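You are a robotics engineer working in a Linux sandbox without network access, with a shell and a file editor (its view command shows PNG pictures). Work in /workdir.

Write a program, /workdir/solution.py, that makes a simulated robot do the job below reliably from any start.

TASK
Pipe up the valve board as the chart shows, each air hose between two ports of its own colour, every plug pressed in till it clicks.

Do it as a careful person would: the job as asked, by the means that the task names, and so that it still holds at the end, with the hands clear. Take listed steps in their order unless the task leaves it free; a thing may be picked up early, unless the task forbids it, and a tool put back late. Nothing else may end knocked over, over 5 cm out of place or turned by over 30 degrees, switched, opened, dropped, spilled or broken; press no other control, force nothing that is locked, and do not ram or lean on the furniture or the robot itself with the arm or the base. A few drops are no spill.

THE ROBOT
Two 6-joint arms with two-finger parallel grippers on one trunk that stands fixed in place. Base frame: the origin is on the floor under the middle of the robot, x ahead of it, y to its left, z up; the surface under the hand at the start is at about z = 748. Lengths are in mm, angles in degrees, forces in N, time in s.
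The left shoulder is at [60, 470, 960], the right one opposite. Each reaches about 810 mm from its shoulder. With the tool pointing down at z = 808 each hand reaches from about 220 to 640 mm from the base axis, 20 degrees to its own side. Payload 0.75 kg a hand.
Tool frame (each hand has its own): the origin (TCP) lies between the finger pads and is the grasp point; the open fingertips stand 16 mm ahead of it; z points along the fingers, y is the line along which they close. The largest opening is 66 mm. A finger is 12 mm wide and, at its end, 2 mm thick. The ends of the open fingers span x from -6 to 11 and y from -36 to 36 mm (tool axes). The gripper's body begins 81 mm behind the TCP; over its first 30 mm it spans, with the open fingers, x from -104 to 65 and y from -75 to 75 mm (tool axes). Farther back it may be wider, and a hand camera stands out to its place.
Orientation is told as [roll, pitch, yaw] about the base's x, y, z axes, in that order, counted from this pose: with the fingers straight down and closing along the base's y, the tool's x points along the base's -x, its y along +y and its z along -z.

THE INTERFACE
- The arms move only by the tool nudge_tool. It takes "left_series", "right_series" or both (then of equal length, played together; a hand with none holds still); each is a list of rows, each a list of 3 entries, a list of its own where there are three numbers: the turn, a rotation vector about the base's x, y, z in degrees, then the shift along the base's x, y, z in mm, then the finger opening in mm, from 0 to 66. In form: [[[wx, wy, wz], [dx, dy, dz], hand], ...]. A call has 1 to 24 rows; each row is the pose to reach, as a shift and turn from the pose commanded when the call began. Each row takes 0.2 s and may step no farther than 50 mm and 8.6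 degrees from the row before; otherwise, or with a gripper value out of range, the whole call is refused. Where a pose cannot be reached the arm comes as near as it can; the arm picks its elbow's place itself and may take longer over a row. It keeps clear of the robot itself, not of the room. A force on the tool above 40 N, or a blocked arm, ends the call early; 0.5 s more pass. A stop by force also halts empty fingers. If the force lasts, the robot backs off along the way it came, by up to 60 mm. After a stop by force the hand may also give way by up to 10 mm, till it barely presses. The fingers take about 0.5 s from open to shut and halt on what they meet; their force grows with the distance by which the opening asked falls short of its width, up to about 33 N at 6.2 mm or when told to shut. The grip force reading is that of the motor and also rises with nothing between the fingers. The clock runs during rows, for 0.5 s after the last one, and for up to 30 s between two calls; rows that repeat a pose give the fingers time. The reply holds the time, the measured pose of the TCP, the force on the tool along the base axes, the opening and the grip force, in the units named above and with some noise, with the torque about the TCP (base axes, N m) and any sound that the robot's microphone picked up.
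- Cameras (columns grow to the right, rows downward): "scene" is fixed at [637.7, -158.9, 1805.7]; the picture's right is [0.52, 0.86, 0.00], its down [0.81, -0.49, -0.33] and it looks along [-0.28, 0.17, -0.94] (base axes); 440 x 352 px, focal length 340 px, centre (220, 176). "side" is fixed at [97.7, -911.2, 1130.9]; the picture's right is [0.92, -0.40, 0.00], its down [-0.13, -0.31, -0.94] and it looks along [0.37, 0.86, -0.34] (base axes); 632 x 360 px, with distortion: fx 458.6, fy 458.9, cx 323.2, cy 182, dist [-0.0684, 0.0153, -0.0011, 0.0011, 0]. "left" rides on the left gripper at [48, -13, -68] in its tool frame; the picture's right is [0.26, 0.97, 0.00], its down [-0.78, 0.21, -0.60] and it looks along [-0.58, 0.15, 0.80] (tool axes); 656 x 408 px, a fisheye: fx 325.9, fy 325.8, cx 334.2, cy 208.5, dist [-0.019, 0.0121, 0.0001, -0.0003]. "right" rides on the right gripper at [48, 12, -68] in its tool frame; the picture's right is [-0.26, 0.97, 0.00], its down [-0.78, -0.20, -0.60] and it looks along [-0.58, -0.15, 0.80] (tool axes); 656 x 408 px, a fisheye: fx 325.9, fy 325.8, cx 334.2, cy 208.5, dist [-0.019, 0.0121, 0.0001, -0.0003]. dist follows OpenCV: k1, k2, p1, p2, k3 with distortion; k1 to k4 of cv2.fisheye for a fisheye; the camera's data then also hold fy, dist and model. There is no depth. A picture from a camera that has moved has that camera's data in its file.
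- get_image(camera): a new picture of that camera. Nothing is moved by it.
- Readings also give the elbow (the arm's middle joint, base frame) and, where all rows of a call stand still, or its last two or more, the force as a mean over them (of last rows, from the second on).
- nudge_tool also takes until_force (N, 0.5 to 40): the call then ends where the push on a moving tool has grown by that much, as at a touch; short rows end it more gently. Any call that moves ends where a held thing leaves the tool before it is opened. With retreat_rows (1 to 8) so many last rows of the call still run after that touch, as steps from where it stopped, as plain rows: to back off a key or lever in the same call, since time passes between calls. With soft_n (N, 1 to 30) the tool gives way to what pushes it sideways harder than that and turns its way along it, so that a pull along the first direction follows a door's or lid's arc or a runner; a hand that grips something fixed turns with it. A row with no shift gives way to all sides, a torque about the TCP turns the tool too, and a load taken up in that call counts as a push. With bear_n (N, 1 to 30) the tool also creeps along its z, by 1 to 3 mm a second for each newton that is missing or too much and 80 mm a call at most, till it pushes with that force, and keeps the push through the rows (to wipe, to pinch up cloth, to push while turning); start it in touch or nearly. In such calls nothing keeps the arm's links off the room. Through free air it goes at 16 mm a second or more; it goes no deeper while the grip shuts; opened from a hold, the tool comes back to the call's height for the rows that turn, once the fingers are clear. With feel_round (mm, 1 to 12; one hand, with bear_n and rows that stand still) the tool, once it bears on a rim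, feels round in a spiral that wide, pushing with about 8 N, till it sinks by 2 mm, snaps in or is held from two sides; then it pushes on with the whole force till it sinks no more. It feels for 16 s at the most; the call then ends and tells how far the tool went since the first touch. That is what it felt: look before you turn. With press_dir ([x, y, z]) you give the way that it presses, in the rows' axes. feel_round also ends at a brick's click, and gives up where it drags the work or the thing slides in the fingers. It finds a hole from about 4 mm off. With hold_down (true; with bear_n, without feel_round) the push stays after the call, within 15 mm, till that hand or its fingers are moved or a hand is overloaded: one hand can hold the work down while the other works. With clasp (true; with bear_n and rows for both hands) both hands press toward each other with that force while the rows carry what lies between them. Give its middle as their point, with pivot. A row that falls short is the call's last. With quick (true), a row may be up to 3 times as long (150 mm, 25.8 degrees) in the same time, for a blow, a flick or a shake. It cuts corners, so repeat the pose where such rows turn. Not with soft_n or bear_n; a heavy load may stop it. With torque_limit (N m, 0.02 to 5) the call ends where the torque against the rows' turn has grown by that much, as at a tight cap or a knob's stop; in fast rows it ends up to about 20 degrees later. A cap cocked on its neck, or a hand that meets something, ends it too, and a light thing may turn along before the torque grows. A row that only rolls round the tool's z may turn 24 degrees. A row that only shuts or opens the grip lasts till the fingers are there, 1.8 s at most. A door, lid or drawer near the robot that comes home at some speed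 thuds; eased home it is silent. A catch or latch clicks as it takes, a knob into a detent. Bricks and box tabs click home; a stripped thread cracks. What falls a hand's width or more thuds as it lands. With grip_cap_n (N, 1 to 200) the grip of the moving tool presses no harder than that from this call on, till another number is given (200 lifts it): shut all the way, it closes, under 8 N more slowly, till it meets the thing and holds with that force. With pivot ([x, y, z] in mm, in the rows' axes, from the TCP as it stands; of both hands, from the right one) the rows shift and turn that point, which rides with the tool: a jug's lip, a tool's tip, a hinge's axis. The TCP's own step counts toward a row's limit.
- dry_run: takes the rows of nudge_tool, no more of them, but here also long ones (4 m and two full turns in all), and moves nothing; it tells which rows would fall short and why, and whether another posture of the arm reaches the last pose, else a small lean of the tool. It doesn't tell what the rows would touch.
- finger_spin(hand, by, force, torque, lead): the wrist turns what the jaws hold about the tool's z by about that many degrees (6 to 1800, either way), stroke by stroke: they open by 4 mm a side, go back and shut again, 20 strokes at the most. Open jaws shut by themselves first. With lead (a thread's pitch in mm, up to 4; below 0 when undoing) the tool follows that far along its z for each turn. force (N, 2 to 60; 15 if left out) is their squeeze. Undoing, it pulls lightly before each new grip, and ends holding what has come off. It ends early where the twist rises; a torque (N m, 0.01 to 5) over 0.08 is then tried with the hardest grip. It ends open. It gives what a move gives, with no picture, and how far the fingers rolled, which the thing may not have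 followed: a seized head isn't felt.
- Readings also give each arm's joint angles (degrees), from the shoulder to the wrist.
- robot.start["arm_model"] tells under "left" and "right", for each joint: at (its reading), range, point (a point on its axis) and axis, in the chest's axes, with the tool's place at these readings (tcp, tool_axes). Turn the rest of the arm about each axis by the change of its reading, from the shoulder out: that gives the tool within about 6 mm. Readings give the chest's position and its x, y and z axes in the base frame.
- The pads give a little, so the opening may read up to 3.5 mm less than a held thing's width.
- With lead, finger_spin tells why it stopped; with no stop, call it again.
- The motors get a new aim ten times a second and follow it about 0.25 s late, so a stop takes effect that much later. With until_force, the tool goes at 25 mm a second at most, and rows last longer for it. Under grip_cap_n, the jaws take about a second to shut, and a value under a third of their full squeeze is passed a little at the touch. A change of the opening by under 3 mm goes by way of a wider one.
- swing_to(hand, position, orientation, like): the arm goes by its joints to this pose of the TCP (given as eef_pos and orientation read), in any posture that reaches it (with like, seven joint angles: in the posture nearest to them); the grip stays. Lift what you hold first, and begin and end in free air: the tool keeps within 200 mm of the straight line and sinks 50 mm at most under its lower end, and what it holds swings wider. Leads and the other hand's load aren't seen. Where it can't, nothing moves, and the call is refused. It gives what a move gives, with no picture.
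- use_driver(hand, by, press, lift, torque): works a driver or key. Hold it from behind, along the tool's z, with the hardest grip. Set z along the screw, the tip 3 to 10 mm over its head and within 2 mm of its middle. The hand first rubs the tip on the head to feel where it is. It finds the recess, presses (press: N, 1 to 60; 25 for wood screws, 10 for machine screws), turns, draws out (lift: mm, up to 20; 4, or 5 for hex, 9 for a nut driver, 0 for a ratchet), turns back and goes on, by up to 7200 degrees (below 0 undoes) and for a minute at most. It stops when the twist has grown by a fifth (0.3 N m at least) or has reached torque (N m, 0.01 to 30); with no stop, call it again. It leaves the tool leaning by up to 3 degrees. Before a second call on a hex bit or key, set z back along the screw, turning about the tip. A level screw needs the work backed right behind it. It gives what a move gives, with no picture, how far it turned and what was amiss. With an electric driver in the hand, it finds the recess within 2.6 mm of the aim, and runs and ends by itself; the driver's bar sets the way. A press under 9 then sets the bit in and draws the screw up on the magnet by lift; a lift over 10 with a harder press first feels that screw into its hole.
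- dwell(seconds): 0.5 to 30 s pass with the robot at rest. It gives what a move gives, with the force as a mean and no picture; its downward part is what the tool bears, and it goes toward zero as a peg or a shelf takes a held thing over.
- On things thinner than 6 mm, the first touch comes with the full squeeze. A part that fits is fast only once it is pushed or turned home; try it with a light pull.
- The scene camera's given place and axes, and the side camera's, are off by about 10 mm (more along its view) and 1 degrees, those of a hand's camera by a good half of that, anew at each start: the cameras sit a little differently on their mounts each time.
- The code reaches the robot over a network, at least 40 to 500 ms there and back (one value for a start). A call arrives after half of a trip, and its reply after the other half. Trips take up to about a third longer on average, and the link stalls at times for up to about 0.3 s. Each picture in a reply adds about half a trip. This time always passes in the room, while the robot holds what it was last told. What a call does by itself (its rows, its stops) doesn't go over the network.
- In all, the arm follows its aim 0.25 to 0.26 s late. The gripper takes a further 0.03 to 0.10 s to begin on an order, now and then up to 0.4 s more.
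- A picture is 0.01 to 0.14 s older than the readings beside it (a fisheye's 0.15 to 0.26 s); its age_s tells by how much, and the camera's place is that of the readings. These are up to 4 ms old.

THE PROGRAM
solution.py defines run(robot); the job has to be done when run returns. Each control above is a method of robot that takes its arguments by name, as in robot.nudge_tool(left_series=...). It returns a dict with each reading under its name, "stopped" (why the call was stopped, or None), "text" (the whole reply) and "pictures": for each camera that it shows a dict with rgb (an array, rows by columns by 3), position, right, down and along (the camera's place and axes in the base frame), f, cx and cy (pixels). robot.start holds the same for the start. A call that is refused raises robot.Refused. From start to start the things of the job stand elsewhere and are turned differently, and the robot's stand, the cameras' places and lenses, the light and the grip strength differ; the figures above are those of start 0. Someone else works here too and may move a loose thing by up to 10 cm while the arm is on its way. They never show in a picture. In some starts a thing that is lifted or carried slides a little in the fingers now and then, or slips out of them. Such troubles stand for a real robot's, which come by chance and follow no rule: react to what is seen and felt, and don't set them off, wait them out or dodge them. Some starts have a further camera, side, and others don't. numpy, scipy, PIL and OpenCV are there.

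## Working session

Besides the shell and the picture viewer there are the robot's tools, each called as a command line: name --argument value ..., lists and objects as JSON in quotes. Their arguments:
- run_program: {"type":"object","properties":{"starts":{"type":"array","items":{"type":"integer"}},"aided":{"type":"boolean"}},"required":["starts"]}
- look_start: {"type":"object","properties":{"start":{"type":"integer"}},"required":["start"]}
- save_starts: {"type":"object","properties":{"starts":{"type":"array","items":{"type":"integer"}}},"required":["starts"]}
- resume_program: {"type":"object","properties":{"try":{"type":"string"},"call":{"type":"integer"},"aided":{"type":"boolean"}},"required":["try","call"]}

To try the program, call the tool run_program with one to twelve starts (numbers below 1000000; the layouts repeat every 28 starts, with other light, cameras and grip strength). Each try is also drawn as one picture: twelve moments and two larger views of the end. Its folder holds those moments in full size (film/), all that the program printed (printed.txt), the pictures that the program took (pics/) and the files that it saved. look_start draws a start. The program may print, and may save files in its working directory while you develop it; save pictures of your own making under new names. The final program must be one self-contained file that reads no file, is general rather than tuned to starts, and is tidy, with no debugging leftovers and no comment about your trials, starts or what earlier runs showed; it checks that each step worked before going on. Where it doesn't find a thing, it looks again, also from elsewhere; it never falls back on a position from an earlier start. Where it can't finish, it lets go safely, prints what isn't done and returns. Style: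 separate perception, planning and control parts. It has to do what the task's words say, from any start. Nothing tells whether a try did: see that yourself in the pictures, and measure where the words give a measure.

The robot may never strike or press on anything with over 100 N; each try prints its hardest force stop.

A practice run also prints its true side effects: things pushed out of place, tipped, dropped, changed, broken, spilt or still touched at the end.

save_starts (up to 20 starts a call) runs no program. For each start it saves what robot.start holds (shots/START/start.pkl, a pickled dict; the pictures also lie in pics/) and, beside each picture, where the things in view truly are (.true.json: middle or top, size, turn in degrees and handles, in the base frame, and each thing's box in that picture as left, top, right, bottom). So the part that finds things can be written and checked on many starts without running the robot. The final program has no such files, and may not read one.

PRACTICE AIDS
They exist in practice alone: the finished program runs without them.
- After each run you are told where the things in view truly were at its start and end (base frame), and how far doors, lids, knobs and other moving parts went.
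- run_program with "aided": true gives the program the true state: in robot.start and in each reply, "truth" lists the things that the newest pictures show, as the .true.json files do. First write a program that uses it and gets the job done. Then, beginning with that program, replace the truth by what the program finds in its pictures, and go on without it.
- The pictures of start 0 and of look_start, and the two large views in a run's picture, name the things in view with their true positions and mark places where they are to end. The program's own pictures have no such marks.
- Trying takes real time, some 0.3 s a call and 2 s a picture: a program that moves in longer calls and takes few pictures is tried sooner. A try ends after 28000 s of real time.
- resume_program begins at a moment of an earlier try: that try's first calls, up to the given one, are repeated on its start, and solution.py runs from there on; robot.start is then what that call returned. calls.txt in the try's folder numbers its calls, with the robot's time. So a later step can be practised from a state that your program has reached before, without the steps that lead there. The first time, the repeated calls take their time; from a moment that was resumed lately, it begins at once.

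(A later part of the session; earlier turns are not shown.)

run_program --starts '[170,171,173,175,177,179,185,187,189,192,193,195]' --aided true

```text
start 170: the program ran to its end; ended at 1166 s after 643 calls; force stops 1, the hardest at 40 N; side effects: none; picture: runs/022_start170/film.png
truly, at the start (base frame, mm): red air hose middle [324.0, 426.0, 744.0]; red hose plug middle [279.0, 315.0, 746.0], turned -11.0 degrees; red hose plug middle [324.0, 306.0, 746.0], turned -11.0 degrees; blue air hose middle [404.0, 396.0, 744.0]; blue hose plug middle [372.0, 281.0, 746.0], turned -5.0 degrees; blue hose plug middle [418.0, 278.0, 746.0], turned -5.0 degrees; yellow air hose middle [317.0, -290.0, 744.0]; yellow hose plug middle [327.0, -170.0, 746.0], turned -16.0 degrees; yellow hose plug middle [371.0, -183.0, 746.0], turned -16.0 degrees; blue air hose middle [402.0, -329.0, 744.0]; blue hose plug middle [421.0, -211.0, 746.0], turned -20.0 degrees; blue hose plug middle [464.0, -227.0, 746.0], turned -20.0 degrees; yellow air hose middle [477.0, 414.0, 744.0]; yellow hose plug middle [469.0, 294.0, 746.0], turned 7.0 degrees; yellow hose plug middle [514.0, 300.0, 746.0], turned 7.0 degrees; blue air hose middle [621.0, 402.0, 744.0]
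truly, at the end (base frame, mm): red air hose middle [438.0, 154.0, 908.0]; red hose plug middle [533.0, 182.0, 803.0], turned 121.0 degrees; red hose plug middle [335.0, 155.0, 803.0], turned -122.0 degrees; blue air hose middle [428.0, 102.0, 899.0]; blue hose plug middle [335.0, 53.0, 803.0], turned 71.0 degrees; blue hose plug middle [533.0, 138.0, 803.0], turned 122.0 degrees; yellow air hose middle [430.0, 52.0, 902.0]; yellow hose plug middle [533.0, 94.0, 803.0], turned 87.0 degrees; yellow hose plug middle [335.0, -23.0, 803.0], turned 59.0 degrees; blue air hose middle [486.0, 2.0, 916.0]; blue hose plug middle [533.0, -38.0, 803.0], turned 125.0 degrees; blue hose plug middle [418.0, 13.0, 803.0], turned 12.0 degrees; yellow air hose middle [472.0, 55.0, 915.0]; yellow hose plug middle [418.0, 117.0, 803.0], turned -159.0 degrees; yellow hose plug middle [533.0, 6.0, 803.0], turned -42.0 degrees; blue air hose middle [515.0, 117.0, 863.0]
Trying again: stopped in row 1 (right hand): the force on the tool passed its limit at 40 N (the readings are from after the stop); the commanded pose is now the measured one.
All 7 hoses are plugged in as the chart shows.

start 171: the program ran to its end; ended at 1150 s after 613 calls; force stops 0; side effects: none; picture: runs/022_start171/film.png
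truly, at the start (base frame, mm): red air hose middle [332.0, 324.0, 748.0]; red hose plug middle [248.0, 236.0, 746.0], turned -32.0 degrees; red hose plug middle [294.0, 209.0, 746.0], turned -34.0 degrees; blue air hose middle [329.0, 318.0, 747.0]; blue hose plug middle [367.0, 211.0, 748.0], turned -157.0 degrees; blue hose plug middle [393.0, 220.0, 747.0], turned -148.0 degrees; yellow air hose middle [369.0, -450.0, 744.0]; yellow hose plug middle [332.0, -336.0, 746.0], turned 7.0 degrees; yellow hose plug middle [377.0, -331.0, 746.0], turned 7.0 degrees; blue air hose middle [468.0, -423.0, 744.0]; blue hose plug middle [419.0, -313.0, 746.0], turned 13.0 degrees; blue hose plug middle [464.0, -303.0, 746.0], turned 13.0 degrees; yellow air hose middle [513.0, 344.0, 744.0]; yellow hose plug middle [469.0, 232.0, 746.0], turned -11.0 degrees; yellow hose plug middle [514.0, 224.0, 746.0], turned -11.0 degrees; blue air hose middle [612.0, 314.0, 744.0]
truly, at the end (base frame, mm): red air hose middle [440.0, 47.0, 905.0]; red hose plug middle [533.0, 82.0, 803.0], turned 122.0 degrees; red hose plug middle [335.0, 55.0, 803.0], turned -126.0 degrees; blue air hose middle [447.0, -25.0, 902.0]; blue hose plug middle [336.0, -47.0, 803.0], turned 79.0 degrees; blue hose plug middle [533.0, 38.0, 803.0], turned -76.0 degrees; yellow air hose middle [438.0, -71.0, 906.0]; yellow hose plug middle [335.0, -123.0, 803.0], turned 38.0 degrees; yellow hose plug middle [532.0, -6.0, 803.0], turned -51.0 degrees; blue air hose middle [475.0, -94.0, 902.0]; blue hose plug middle [533.0, -138.0, 803.0], turned 92.0 degrees; blue hose plug middle [418.0, -87.0, 803.0], turned 37.0 degrees; yellow air hose middle [455.0, -33.0, 910.0]; yellow hose plug middle [418.0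, 17.0, 803.0], turned -153.0 degrees; yellow hose plug middle [533.0, -94.0, 803.0], turned -62.0 degrees; blue air hose middle [514.0, 22.0, 869.0]
All 7 hoses are plugged in as the chart shows.

start 173: the program ran to its end; ended at 1258 s after 711 calls; force stops 0; side effects: none; picture: runs/022_start173/film.png
truly, at the start (base frame, mm): red air hose middle [396.0, 348.0, 750.0]; red hose plug middle [300.0, 283.0, 747.0], turned 117.0 degrees; red hose plug middle [342.0, 247.0, 748.0], turned 168.0 degrees; blue air hose middle [410.0, 370.0, 746.0]; blue hose plug middle [398.0, 252.0, 747.0], turned -1.0 degrees; blue hose plug middle [425.0, 253.0, 746.0], turned -3.0 degrees; yellow air hose middle [353.0, -364.0, 744.0]; yellow hose plug middle [301.0, -256.0, 746.0], turned 15.0 degrees; yellow hose plug middle [345.0, -244.0, 746.0], turned 15.0 degrees; blue air hose middle [439.0, -392.0, 744.0]; blue hose plug middle [412.0, -275.0, 746.0], turned 2.0 degrees; blue hose plug middle [458.0, -274.0, 746.0], turned 2.0 degrees; yellow air hose middle [503.0, 356.0, 744.0]; yellow hose plug middle [472.0, 240.0, 746.0], turned -4.0 degrees; yellow hose plug middle [518.0, 237.0, 746.0], turned -4.0 degrees; blue air hose middle [575.0, 352.0, 744.0]
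truly, at the end (base frame, mm): red air hose middle [430.0, 128.0, 897.0]; red hose plug middle [335.0, 105.0, 803.0], turned 100.0 degrees; red hose plug middle [533.0, 132.0, 803.0], turned 121.0 degrees; blue air hose middle [443.0, 29.0, 904.0]; blue hose plug middle [532.0, 88.0, 803.0], turned 121.0 degrees; blue hose plug middle [335.0, 3.0, 803.0], turned -167.0 degrees; yellow air hose middle [485.0, -104.0, 915.0]; yellow hose plug middle [533.0, -132.0, 803.0], turned 118.0 degrees; yellow hose plug middle [418.0, -113.0, 803.0], turned 41.0 degrees; blue air hose middle [489.0, -56.0, 916.0]; blue hose plug middle [533.0, -88.0, 803.0], turned 93.0 degrees; blue hose plug middle [418.0, -37.0, 803.0], turned 11.0 degrees; yellow air hose middle [460.0, -9.0, 905.0]; yellow hose plug middle [533.0, -44.0, 803.0], turned 110.0 degrees; yellow hose plug middle [418.0, 67.0, 803.0], turned -152.0 degrees; blue air hose middle [513.0, 71.0, 865.0]
Trying again: the left hand lost its hold.
All 7 hoses are plugged in as the chart shows.

start 175: the program ran to its end; ended at 1176 s after 722 calls; force stops 2, the hardest at 40 N; side effects: none; picture: runs/022_start175/film.png
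truly, at the start (base frame, mm): red air hose middle [291.0, 318.0, 746.0]; red hose plug middle [280.0, 200.0, 746.0], turned 4.0 degrees; red hose plug middle [298.0, 202.0, 746.0], turned -13.0 degrees; blue air hose middle [350.0, 308.0, 747.0]; blue hose plug middle [366.0, 191.0, 747.0], turned 19.0 degrees; blue hose plug middle [408.0, 202.0, 746.0], turned 19.0 degrees; yellow air hose middle [391.0, -415.0, 744.0]; yellow hose plug middle [322.0, -317.0, 746.0], turned 24.0 degrees; yellow hose plug middle [364.0, -298.0, 746.0], turned 24.0 degrees; blue air hose middle [519.0, -425.0, 748.0]; blue hose plug middle [403.0, -382.0, 753.0], turned 51.0 degrees; blue hose plug middle [465.0, -310.0, 750.0], turned 39.0 degrees; yellow air hose middle [457.0, 333.0, 744.0]; yellow hose plug middle [465.0, 213.0, 746.0], turned 15.0 degrees; yellow hose plug middle [510.0, 225.0, 746.0], turned 15.0 degrees; blue air hose middle [604.0, 331.0, 744.0]
truly, at the end (base frame, mm): red air hose middle [441.0, 53.0, 906.0]; red hose plug middle [533.0, 82.0, 803.0], turned 149.0 degrees; red hose plug middle [335.0, 55.0, 803.0], turned -118.0 degrees; blue air hose middle [480.0, -128.0, 914.0]; blue hose plug middle [533.0, -138.0, 803.0], turned 127.0 degrees; blue hose plug middle [418.0, -87.0, 803.0], turned 180.0 degrees; yellow air hose middle [478.0, -161.0, 917.0]; yellow hose plug middle [533.0, -182.0, 803.0], turned 118.0 degrees; yellow hose plug middle [418.0, -162.0, 803.0], turned 2.0 degrees; blue air hose middle [432.0, 2.0, 906.0]; blue hose plug middle [335.0, -47.0, 803.0], turned -143.0 degrees; blue hose plug middle [533.0, 38.0, 803.0], turned -74.0 degrees; yellow air hose middle [467.0, -43.0, 915.0]; yellow hose plug middle [418.0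, 17.0, 803.0], turned -131.0 degrees; yellow hose plug middle [533.0, -94.0, 803.0], turned -55.0 degrees; blue air hose middle [520.0, 41.0, 866.0]
Trying again: stopped in row 2 (left hand): the force on the tool passed its limit at 40 N (the readings are from after the stop); the commanded pose is now the measured one.
Trying again: stopped in row 3 (left hand): the force on the tool passed its limit at 40 N (the readings are from after the stop); the commanded pose is now the measured one.
All 7 hoses are plugged in as the chart shows.

start 177: the program ran to its end; ended at 1098 s after 635 calls; force stops 0; side effects: none; picture: runs/022_start177/film.png
truly, at the start (base frame, mm): red air hose middle [296.0, 286.0, 744.0]; red hose plug middle [286.0, 167.0, 746.0], turned 6.0 degrees; red hose plug middle [331.0, 171.0, 746.0], turned 6.0 degrees; blue air hose middle [376.0, 297.0, 745.0]; blue hose plug middle [369.0, 178.0, 746.0], turned 6.0 degrees; blue hose plug middle [387.0, 183.0, 747.0], turned -13.0 degrees; yellow air hose middle [334.0, -435.0, 745.0]; yellow hose plug middle [293.0, -328.0, 748.0], turned -142.0 degrees; yellow hose plug middle [330.0, -320.0, 746.0], turned 175.0 degrees; blue air hose middle [409.0, -390.0, 745.0]; blue hose plug middle [422.0, -269.0, 746.0], turned -17.0 degrees; blue hose plug middle [467.0, -286.0, 746.0], turned -18.0 degrees; yellow air hose middle [426.0, 309.0, 746.0]; yellow hose plug middle [502.0, 219.0, 746.0], turned 54.0 degrees; yellow hose plug middle [535.0, 254.0, 746.0], turned 52.0 degrees; blue air hose middle [549.0, 308.0, 744.0]
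truly, at the end (base frame, mm): red air hose middle [428.0, 80.0, 899.0]; red hose plug middle [335.0, 55.0, 803.0], turned 73.0 degrees; red hose plug middle [532.0, 82.0, 803.0], turned 114.0 degrees; blue air hose middle [424.0, 5.0, 898.0]; blue hose plug middle [335.0, -47.0, 803.0], turned 74.0 degrees; blue hose plug middle [532.0, 38.0, 803.0], turned 120.0 degrees; yellow air hose middle [475.0, -139.0, 902.0]; yellow hose plug middle [533.0, -182.0, 803.0], turned -60.0 degrees; yellow hose plug middle [418.0, -163.0, 803.0], turned 118.0 degrees; blue air hose middle [467.0, -128.0, 907.0]; blue hose plug middle [418.0, -87.0, 803.0], turned -171.0 degrees; blue hose plug middle [533.0, -138.0, 803.0], turned 117.0 degrees; yellow air hose middle [427.0, -53.0, 903.0]; yellow hose plug middle [335.0, -122.0, 803.0], turned 27.0 degrees; yellow hose plug middle [533.0, -6.0, 803.0], turned 91.0 degrees; blue air hose middle [454.0, 0.0, 902.0]
Trying again: something holds the right arm back.
Trying again: the yellow hose doesn't hang free.
All 7 hoses are plugged in as the chart shows.

start 179: the program ran to its end; ended at 1281 s after 725 calls; force stops 0; side effects: none; picture: runs/022_start179/film.png
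truly, at the start (base frame, mm): red air hose middle [315.0, 249.0, 744.0]; red hose plug middle [311.0, 129.0, 746.0], turned 9.0 degrees; red hose plug middle [357.0, 136.0, 746.0], turned 9.0 degrees; blue air hose middle [438.0, 268.0, 744.0]; blue hose plug middle [410.0, 152.0, 746.0], turned -2.0 degrees; blue hose plug middle [456.0, 150.0, 746.0], turned -2.0 degrees; yellow air hose middle [287.0, -463.0, 743.0]; yellow hose plug middle [304.0, -345.0, 746.0], turned -19.0 degrees; yellow hose plug middle [347.0, -360.0, 746.0], turned -19.0 degrees; blue air hose middle [463.0, -449.0, 744.0]; blue hose plug middle [450.0, -329.0, 746.0], turned -3.0 degrees; blue hose plug middle [488.0, -335.0, 746.0], turned 0.0 degrees; yellow air hose middle [516.0, 246.0, 744.0]; yellow hose plug middle [511.0, 126.0, 746.0], turned 8.0 degrees; yellow hose plug middle [556.0, 133.0, 746.0], turned 8.0 degrees; blue air hose middle [686.0, 246.0, 744.0]
truly, at the end (base frame, mm): red air hose middle [479.0, 24.0, 902.0]; red hose plug middle [386.0, 5.0, 803.0], turned 54.0 degrees; red hose plug middle [583.0, 32.0, 803.0], turned 114.0 degrees; blue air hose middle [530.0, -34.0, 911.0]; blue hose plug middle [468.0, 43.0, 803.0], turned 135.0 degrees; blue hose plug middle [583.0, -100.0, 803.0], turned -98.0 degrees; yellow air hose middle [489.0, -123.0, 885.0]; yellow hose plug middle [386.0, -173.0, 803.0], turned 162.0 degrees; yellow hose plug middle [582.0, -56.0, 803.0], turned 109.0 degrees; blue air hose middle [543.0, -141.0, 911.0]; blue hose plug middle [583.0, -188.0, 803.0], turned 118.0 degrees; blue hose plug middle [468.0, -137.0, 803.0], turned -28.0 degrees; yellow air hose middle [535.0, -79.0, 914.0]; yellow hose plug middle [468.0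, -33.0, 803.0], turned -169.0 degrees; yellow hose plug middle [583.0, -144.0, 803.0], turned -42.0 degrees; blue air hose middle [476.0, -35.0, 904.0]
Trying again: the left hand lost its hold.
All 7 hoses are plugged in as the chart shows.

start 185: the program ran to its end; ended at 1072 s after 642 calls; force stops 0; side effects: none; picture: runs/022_start185/film.png
truly, at the start (base frame, mm): red air hose middle [391.0, 412.0, 746.0]; red hose plug middle [357.0, 288.0, 746.0], turned -1.0 degrees; red hose plug middle [479.0, 314.0, 747.0], turned 22.0 degrees; blue air hose middle [424.0, 340.0, 744.0]; blue hose plug middle [359.0, 238.0, 746.0], turned -20.0 degrees; blue hose plug middle [411.0, 220.0, 746.0], turned -17.0 degrees; yellow air hose middle [411.0, -346.0, 744.0]; yellow hose plug middle [383.0, -230.0, 746.0], turned 2.0 degrees; yellow hose plug middle [429.0, -228.0, 746.0], turned 2.0 degrees; blue air hose middle [498.0, -402.0, 744.0]; blue hose plug middle [475.0, -285.0, 746.0], turned 1.0 degrees; blue hose plug middle [521.0, -284.0, 746.0], turned 0.0 degrees; yellow air hose middle [513.0, 387.0, 744.0]; yellow hose plug middle [505.0, 268.0, 746.0], turned 7.0 degrees; yellow hose plug middle [551.0, 273.0, 746.0], turned 7.0 degrees; blue air hose middle [704.0, 350.0, 744.0]
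truly, at the end (base frame, mm): red air hose middle [479.0, 128.0, 898.0]; red hose plug middle [385.0, 105.0, 803.0], turned 74.0 degrees; red hose plug middle [583.0, 132.0, 803.0], turned 127.0 degrees; blue air hose middle [493.0, 30.0, 905.0]; blue hose plug middle [583.0, 88.0, 803.0], turned 122.0 degrees; blue hose plug middle [385.0, 3.0, 803.0], turned -145.0 degrees; yellow air hose middle [534.0, -113.0, 916.0]; yellow hose plug middle [583.0, -132.0, 803.0], turned 92.0 degrees; yellow hose plug middle [468.0, -113.0, 803.0], turned 29.0 degrees; blue air hose middle [528.0, 74.0, 903.0]; blue hose plug middle [468.0, 142.0, 803.0], turned 128.0 degrees; blue hose plug middle [583.0, 0.0, 803.0], turned 111.0 degrees; yellow air hose middle [510.0, -5.0, 909.0]; yellow hose plug middle [583.0, -44.0, 803.0], turned 115.0 degrees; yellow hose plug middle [468.0, 67.0, 803.0], turned 173.0 degrees; blue air hose middle [527.0, -70.0, 918.0]
All 7 hoses are plugged in as the chart shows.

start 187: the program ran to its end; ended at 1382 s after 698 calls; force stops 0; side effects: none; picture: runs/022_start187/film.png
truly, at the start (base frame, mm): red air hose middle [304.0, 235.0, 744.0]; red hose plug middle [326.0, 117.0, 746.0], turned 21.0 degrees; red hose plug middle [368.0, 134.0, 746.0], turned 21.0 degrees; blue air hose middle [423.0, 299.0, 744.0]; blue hose plug middle [413.0, 180.0, 746.0], turned 7.0 degrees; blue hose plug middle [459.0, 185.0, 746.0], turned 7.0 degrees; yellow air hose middle [303.0, -439.0, 744.0]; yellow hose plug middle [322.0, -321.0, 746.0], turned -20.0 degrees; yellow hose plug middle [365.0, -337.0, 746.0], turned -20.0 degrees; blue air hose middle [460.0, -500.0, 749.0]; blue hose plug middle [432.0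, -386.0, 747.0], turned -166.0 degrees; blue hose plug middle [504.0, -392.0, 747.0], turned 151.0 degrees; yellow air hose middle [550.0, 284.0, 744.0]; yellow hose plug middle [509.0, 170.0, 746.0], turned -11.0 degrees; yellow hose plug middle [548.0, 168.0, 746.0], turned -14.0 degrees; blue air hose middle [668.0, 317.0, 746.0]
truly, at the end (base frame, mm): red air hose middle [480.0, 25.0, 899.0]; red hose plug middle [385.0, 5.0, 803.0], turned 87.0 degrees; red hose plug middle [583.0, 32.0, 803.0], turned 110.0 degrees; blue air hose middle [530.0, -37.0, 910.0]; blue hose plug middle [468.0, 43.0, 803.0], turned 135.0 degrees; blue hose plug middle [583.0, -100.0, 803.0], turned -72.0 degrees; yellow air hose middle [522.0, -243.0, 904.0]; yellow hose plug middle [468.0, -213.0, 803.0], turned 109.0 degrees; yellow hose plug middle [583.0, -232.0, 803.0], turned 119.0 degrees; blue air hose middle [515.0, -172.0, 911.0]; blue hose plug middle [583.0, -188.0, 803.0], turned -49.0 degrees; blue hose plug middle [468.0, -136.0, 803.0], turned -37.0 degrees; yellow air hose middle [501.0, -123.0, 891.0]; yellow hose plug middle [386.0, -173.0, 803.0], turned 176.0 degrees; yellow hose plug middle [583.0, -56.0, 803.0], turned -58.0 degrees; blue air hose middle [477.0, -37.0, 899.0]
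Trying again: the left hand missed the blue hose.
Trying again: the plug didn't click into P.
All 7 hoses are plugged in as the chart shows.

start 189: the program ran to its end; ended at 1190 s after 665 calls; force stops 0; side effects: none; picture: runs/022_start189/film.png
truly, at the start (base frame, mm): red air hose middle [327.0, 405.0, 744.0]; red hose plug middle [291.0, 291.0, 746.0], turned -7.0 degrees; red hose plug middle [337.0, 286.0, 746.0], turned -7.0 degrees; blue air hose middle [420.0, 439.0, 744.0]; blue hose plug middle [380.0, 326.0, 746.0], turned -8.0 degrees; blue hose plug middle [425.0, 319.0, 746.0], turned -8.0 degrees; yellow air hose middle [338.0, -305.0, 744.0]; yellow hose plug middle [295.0, -193.0, 746.0], turned 9.0 degrees; yellow hose plug middle [341.0, -186.0, 746.0], turned 9.0 degrees; blue air hose middle [493.0, -313.0, 744.0]; blue hose plug middle [421.0, -217.0, 746.0], turned 26.0 degrees; blue hose plug middle [463.0, -197.0, 746.0], turned 26.0 degrees; yellow air hose middle [485.0, 403.0, 744.0]; yellow hose plug middle [462.0, 285.0, 746.0], turned 0.0 degrees; yellow hose plug middle [508.0, 285.0, 746.0], turned 0.0 degrees; blue air hose middle [568.0, 459.0, 744.0]
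truly, at the end (base frame, mm): red air hose middle [438.0, 159.0, 908.0]; red hose plug middle [533.0, 182.0, 803.0], turned 121.0 degrees; red hose plug middle [335.0, 155.0, 803.0], turned -91.0 degrees; blue air hose middle [458.0, 104.0, 907.0]; blue hose plug middle [533.0, 50.0, 803.0], turned 124.0 degrees; blue hose plug middle [418.0, 193.0, 803.0], turned 130.0 degrees; yellow air hose middle [470.0, -90.0, 907.0]; yellow hose plug middle [418.0, -63.0, 803.0], turned 174.0 degrees; yellow hose plug middle [533.0, -82.0, 803.0], turned 122.0 degrees; blue air hose middle [486.0, 3.0, 916.0]; blue hose plug middle [533.0, -38.0, 803.0], turned 117.0 degrees; blue hose plug middle [418.0, 13.0, 803.0], turned 10.0 degrees; yellow air hose middle [473.0, 50.0, 911.0]; yellow hose plug middle [533.0, 6.0, 803.0], turned 139.0 degrees; yellow hose plug middle [418.0, 117.0, 803.0], turned -167.0 degrees; blue air hose middle [425.0, 104.0, 897.0]
Trying again: the plug has turned in the right hand.
All 7 hoses are plugged in as the chart shows.

start 192: the program ran to its end; ended at 1354 s after 778 calls; force stops 1, the hardest at 40 N; side effects: none; picture: runs/022_start192/film.png
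truly, at the start (base frame, mm): red air hose middle [327.0, 235.0, 744.0]; red hose plug middle [322.0, 116.0, 746.0], turned 8.0 degrees; red hose plug middle [367.0, 122.0, 746.0], turned 8.0 degrees; blue air hose middle [443.0, 247.0, 744.0]; blue hose plug middle [407.0, 133.0, 746.0], turned -7.0 degrees; blue hose plug middle [453.0, 127.0, 746.0], turned -7.0 degrees; yellow air hose middle [308.0, -438.0, 744.0]; yellow hose plug middle [314.0, -319.0, 746.0], turned -14.0 degrees; yellow hose plug middle [359.0, -330.0, 746.0], turned -14.0 degrees; blue air hose middle [475.0, -502.0, 744.0]; blue hose plug middle [457.0, -384.0, 746.0], turned -2.0 degrees; blue hose plug middle [503.0, -385.0, 746.0], turned -2.0 degrees; yellow air hose middle [528.0, 298.0, 744.0]; yellow hose plug middle [499.0, 181.0, 746.0], turned -3.0 degrees; yellow hose plug middle [545.0, 179.0, 746.0], turned -3.0 degrees; blue air hose middle [680.0, 254.0, 744.0]
truly, at the end (base frame, mm): red air hose middle [478.0, 25.0, 905.0]; red hose plug middle [385.0, 5.0, 803.0], turned 17.0 degrees; red hose plug middle [582.0, 32.0, 803.0], turned 98.0 degrees; blue air hose middle [534.0, -35.0, 910.0]; blue hose plug middle [468.0, 43.0, 803.0], turned 134.0 degrees; blue hose plug middle [583.0, -100.0, 803.0], turned -76.0 degrees; yellow air hose middle [519.0, -252.0, 898.0]; yellow hose plug middle [468.0, -213.0, 803.0], turned 96.0 degrees; yellow hose plug middle [583.0, -232.0, 803.0], turned 119.0 degrees; blue air hose middle [516.0, -171.0, 911.0]; blue hose plug middle [468.0, -137.0, 803.0], turned 171.0 degrees; blue hose plug middle [583.0, -188.0, 803.0], turned 119.0 degrees; yellow air hose middle [525.0, -95.0, 912.0]; yellow hose plug middle [583.0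, -144.0, 803.0], turned 136.0 degrees; yellow hose plug middle [468.0, -33.0, 803.0], turned -161.0 degrees; blue air hose middle [482.0, -40.0, 904.0]
Trying again: stopped in row 1 (left hand): the force on the tool passed its limit at 40 N (the readings are from after the stop); the commanded pose is now the measured one.
Trying again: the left hand lost its hold.
All 7 hoses are plugged in as the chart shows.

start 193: the program ran to its end; ended at 1316 s after 667 calls; force stops 0; side effects: none; picture: runs/022_start193/film.png
truly, at the start (base frame, mm): red air hose middle [336.0, 228.0, 751.0]; red hose plug middle [271.0, 133.0, 747.0], turned 121.0 degrees; red hose plug middle [295.0, 121.0, 746.0], turned 167.0 degrees; blue air hose middle [341.0, 238.0, 747.0]; blue hose plug middle [432.0, 164.0, 747.0], turned -138.0 degrees; blue hose plug middle [443.0, 188.0, 748.0], turned -97.0 degrees; yellow air hose middle [357.0, -449.0, 744.0]; yellow hose plug middle [333.0, -331.0, 746.0], turned 1.0 degrees; yellow hose plug middle [379.0, -331.0, 746.0], turned 1.0 degrees; blue air hose middle [448.0, -494.0, 745.0]; blue hose plug middle [417.0, -377.0, 746.0], turned 4.0 degrees; blue hose plug middle [462.0, -377.0, 747.0], turned -2.0 degrees; yellow air hose middle [510.0, 279.0, 744.0]; yellow hose plug middle [471.0, 165.0, 746.0], turned -8.0 degrees; yellow hose plug middle [517.0, 159.0, 746.0], turned -8.0 degrees; blue air hose middle [627.0, 258.0, 744.0]
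truly, at the end (base frame, mm): red air hose middle [439.0, 5.0, 908.0]; red hose plug middle [533.0, 32.0, 803.0], turned 120.0 degrees; red hose plug middle [335.0, 5.0, 803.0], turned -128.0 degrees; blue air hose middle [435.0, -62.0, 908.0]; blue hose plug middle [335.0, -97.0, 803.0], turned 19.0 degrees; blue hose plug middle [533.0, -12.0, 803.0], turned -30.0 degrees; yellow air hose middle [484.0, -200.0, 899.0]; yellow hose plug middle [533.0, -232.0, 803.0], turned 119.0 degrees; yellow hose plug middle [418.0, -213.0, 803.0], turned 177.0 degrees; blue air hose middle [489.0, -145.0, 914.0]; blue hose plug middle [533.0, -188.0, 803.0], turned 120.0 degrees; blue hose plug middle [418.0, -137.0, 803.0], turned 0.0 degrees; yellow air hose middle [475.0, -96.0, 913.0]; yellow hose plug middle [533.0, -144.0, 803.0], turned 123.0 degrees; yellow hose plug middle [418.0, -33.0, 803.0], turned -169.0 degrees; blue air hose middle [459.0, -43.0, 908.0]
Trying again: the yellow hose came up tangled.
All 7 hoses are plugged in as the chart shows.

start 195: the program ran to its end; ended at 1202 s after 623 calls; force stops 0; side effects: none; picture: runs/022_start195/film.png
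truly, at the start (base frame, mm): red air hose middle [291.0, 308.0, 744.0]; red hose plug middle [271.0, 190.0, 746.0], turned 2.0 degrees; red hose plug middle [317.0, 191.0, 746.0], turned 1.0 degrees; blue air hose middle [382.0, 295.0, 744.0]; blue hose plug middle [362.0, 177.0, 746.0], turned 2.0 degrees; blue hose plug middle [408.0, 179.0, 746.0], turned 2.0 degrees; yellow air hose middle [384.0, -419.0, 745.0]; yellow hose plug middle [280.0, -350.0, 746.0], turned 44.0 degrees; yellow hose plug middle [350.0, -300.0, 746.0], turned 29.0 degrees; blue air hose middle [435.0, -418.0, 747.0]; blue hose plug middle [460.0, -300.0, 747.0], turned -24.0 degrees; blue hose plug middle [476.0, -310.0, 746.0], turned -10.0 degrees; yellow air hose middle [446.0, 332.0, 744.0]; yellow hose plug middle [457.0, 212.0, 746.0], turned 16.0 degrees; yellow hose plug middle [501.0, 225.0, 746.0], turned 16.0 degrees; blue air hose middle [599.0, 342.0, 744.0]
truly, at the end (base frame, mm): red air hose middle [430.0, 73.0, 900.0]; red hose plug middle [336.0, 55.0, 803.0], turned 72.0 degrees; red hose plug middle [532.0, 82.0, 803.0], turned 125.0 degrees; blue air hose middle [483.0, -113.0, 917.0]; blue hose plug middle [533.0, -138.0, 803.0], turned -88.0 degrees; yellow air hose middle [446.0, -74.0, 904.0]; yellow hose plug middle [335.0, -123.0, 803.0], turned 32.0 degrees; yellow hose plug middle [533.0, -6.0, 803.0], turned -31.0 degrees; blue air hose middle [433.0, 3.0, 908.0]; blue hose plug middle [533.0, 38.0, 803.0], turned 108.0 degrees; blue hose plug middle [335.0, -47.0, 803.0], turned 79.0 degrees; yellow air hose middle [463.0, -55.0, 907.0]; yellow hose plug middle [533.0, -94.0, 803.0], turned 136.0 degrees; yellow hose plug middle [418.0, 17.0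, 803.0], turned -161.0 degrees; blue air hose middle [465.0, 13.0, 909.0]; blue hose plug middle [533.0, -50.0, 803.0], turned 139.0 degrees
Clicked in, but not seen afterwards: the plugs in 1B.
All 7 hoses are plugged in as the chart shows.
```

```bash
cd /workdir; ls; wc src/*; ls -d */ | head -30; cat build.sh; cat tmp/S; cat tmp/L
```

```text
__pycache__
build.sh
dev
old
pics
runs
shots
solution.py
src
start0
tmp
   205   1072   8717 src/a_geometry.py
   324   2172  17029 src/b_board.py
   406   2998  22974 src/c_plugs.py
   477   3517  25998 src/d_plan.py
   212   1201  10015 src/e_control.py
   489   2967  23348 src/f_skills.py
   279   1499  13273 src/g_job.py
    24    106   1560 src/x_body.py
    50    181   2812 src/x_dev.py
     1      0      1 src/x_exp.py
    53    253   3428 src/x_press.py
  2520  15966 129155 total
__pycache__/
dev/
old/
pics/
runs/
shots/
src/
start0/
tmp/
#!/bin/bash
# build.sh dev [extra files] | final
cd /workdir/src
if [ "$1" = final ]; then cat a_geometry.py b_board.py c_plugs.py d_plan.py e_control.py f_skills.py g_job.py | grep -v '#DEV' > ../solution.py
else shift; cat a_geometry.py b_board.py c_plugs.py d_plan.py e_control.py f_skills.py g_job.py x_dev.py "$@" > ../solution.py; fi
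python3 -m py_compile ../solution.py && wc -l ../solution.py
#!/bin/bash
# S run-prefix : summary of each run
for d in /workdir/runs/$1*; do echo "== $(basename $d)"; grep -E 'LINK|TROUBLE|DONE|END|Error|thud|limit|left the tool|SEAT' $d/log.txt | sed -E "s/\(np.float.*//; s/ +/ /g; s/[][']//g; s/; the commanded.*//; s/\(the readings.*//; s/^([0-9]+) [0-9]+s/\1/; s/TROUBLE/!!/; s/SEAT (.)[a-z]+ ([^-0-9]*[0-9]?[A-Z]+|P|REGULATOR) (-?[0-9]+).*/\1:\2@\3/; s/LINK \(([^,]*),[^)]*\) \((.)[a-z]*, (.)[a-z]*\) (.)[a-z]* (-?[0-9]+)[^ ]* (-?[0-9]+).*/\n  \1 \2\3 from \4(\5,\6)/; s/stopped in row [0-9]+ //; s/the force on the tool passed its limit at/F/" | grep -v 'TEXT.*hand)' | tr '\n' '|' | sed 's/|  /\n /g; s/|/ | /g'; echo; done
#!/bin/bash
# L run from to [exclude]
awk -v a=${2:-0} -v b=${3:-99999} '{ if (match($0,/^\[[0-9]+ /)) n=substr($0,2,RLENGTH-2)+0; if (n>=a && n<=b) print }' /workdir/runs/$1/log.txt | grep -v " ports [0-9]\|^  File\|^    \|Traceback\|^$\|${4:-zzzz}" | sed 's/  */ /g; s/np.float64//g; s/\[ /[/g; s/ \]/]/g' | cut -c1-${W:-170}
```

```bash
cd /workdir; for s in 170 175 192 177 187; do tmp/S 022_start$s | cut -c1-520; done
```

```text
== 022_start170
58 
 2A rl from l(565,303) | 89 r:2A@80 | 103 l:DOOR A@-80 | 132 
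 2B rl from l(464,301) | 164 r:2B@80 | 181 l:DOOR B@-10 | 209 LINK (3A, CLAMP A) (right, left) right  458.6 -236.4 745.67 | 217 !! (right hand): F 40 N  | 246 LINK (3A, CLAMP A) (right, left) right  414.19 -221.36 746.34 | 278 r:3A@90 | 294 l:CLAMP A@-10 | 322 LINK (3B, CLAMP B) (right, left) right  519.07 -241.62 745.49 | 351 r:3B@90 | 368 l:CLAMP B@-10 | 396 LINK (1B, SHUTTLE B) (left, right) right  365.65 -193.27 747.06 | 433 l:1B@-110 | 450 r:SHUTTLE B@20 | 478 
 1A lr from l(414,283) | 515 l:1A@-90 | 530 r:SHUTTLE A@30 | 560 
 P lr from l(277,323) | 601 l:P@-90 | 616 r:REGULATOR@40 | 643 END cpu 70 | 
== 022_start175
58 
 2A rl from l(558,234) | 88 r:2A@90 | 105 l:DOOR A@-90 | 146 
 2B rl from l(462,225) | 184 r:2B@90 | 200 l:DOOR B@-10 | 247 
 3A rl from l(405,213) | 282 r:3A@90 | 299 l:CLAMP A@-10 | 327 LINK (3B, CLAMP B) (right, left) right  328.1 -323.17 746.7  | 357 r:3B@90 | 372 l:CLAMP B@-40 | 402 LINK (1B, SHUTTLE B) (left, right) right  517.29 -280.62 747.24 | 414 TEXT heard: thud, thud | 440 l:1B@-90 | 480 !! (left hand): F 40 N  | 485 !! (left hand): F 40 N  | 520 l:1B@-80 | 536 r:SHUTTLE B@10 | 566 LINK (1A, SHUTTLE A) (left, right) right  337.34 -268.46 747.95 | 598 l:1A@-90 | 615 r:SHUTTLE A@20 | 646 
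 P lr from l(322,317) | 676 l:P@-90 | 692 r:REGULATOR@30 | 722 END cpu 68 | 
== 022_start192
62 LINK (1B, SHUTTLE B) (left, right) right  537.69 -330.42 747.46 | 95 l:1B@-60 | 111 r:SHUTTLE B@0 | 140 
 2A rl from l(456,138) | 147 !! (left hand): F 40 N  | 174 
 2A rl from l(410,143) | 203 r:2A@90 | 219 l:DOOR A@-80 | 247 
 2B rl from l(548,190) | 280 r:2B@80 | 302 l:DOOR B@-10 | 336 LINK (3A, CLAMP A) (right, left) right  506.81 -391.54 748.25 | 369 r:3A@90 | 385 l:CLAMP A@-30 | 414 LINK (3B, CLAMP B) (right, right) right  361.85 -336.42 747.32 | 449 r:3B@90 | 480 r:CLAMP B@70 | 509 
 1A lr from l(605,178) | 520 !! the left hand lost its hold | 564 
 1A lr from l(644,153) | 621 l:1A@-70 | 637 r:SHUTTLE A@10 | 674 
 P lr from l(368,133) | 735 l:P@-80 | 750 r:REGULATOR@-20 | 778 END cpu 82 | 
== 022_start177
58 
 2A rl from l(614,220) | 96 r:2A@90 | 112 l:DOOR A@-90 | 139 LINK (2B, DOOR B) (right, left) right  545.96 -290.48 747.13 | 149 !! something holds the right arm back | 171 r:2B@80 | 186 l:DOOR B@-10 | 216 LINK (3A, CLAMP A) (right, left) right  458.95 -295.37 746.49 | 250 r:3A@90 | 265 l:CLAMP A@-10 | 295 LINK (3B, CLAMP B) (right, left) right  291. -336.23 747.45 | 325 !! the yellow hose doesnt hang free | 351 r:3B@90 | 366 l:CLAMP B@-40 | 395 
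 1B lr from l(524,266) | 433 l:1B@-90 | 449 r:SHUTTLE B@-10 | 477 
 1A lr from l(410,181) | 512 l:1A@-90 | 527 r:SHUTTLE A@30 | 554 
 P lr from l(325,178) | 591 l:P@-90 | 605 r:REGULATOR@30 | 635 END cpu 60 | 
== 022_start187
60 
 1B rl from l(511,178) | 93 r:1B@90 | 108 l:SHUTTLE B@-40 | 137 
 2A rl from l(413,188) | 169 r:2A@90 | 185 l:DOOR A@-80 | 214 LINK (2B, DOOR B) (right, left) right  557.7 -345.35 748.89 | 248 r:2B@80 | 264 l:DOOR B@-10 | 293 LINK (3A, CLAMP A) (right, left) right  496.93 -475.76 749.75 | 325 r:3A@90 | 342 l:CLAMP A@-40 | 371 LINK (3B, CLAMP B) (right, right) right  365.23 -345.92 748.75 | 404 r:3B@90 | 436 r:CLAMP B@70 | 464 
 1A lr from l(653,213) | 473 !! the left hand missed the blue hose | 501 
 1A lr from l(642,216) | 535 l:1A@-80 | 550 r:SHUTTLE A@10 | 579 
 P lr from l(366,142) | 617 l:P@-80 | 636 !! the plug didnt click into P | 640 l:P@-70 | 670 r:REGULATOR@30 | 698 END cpu 66 | 
```

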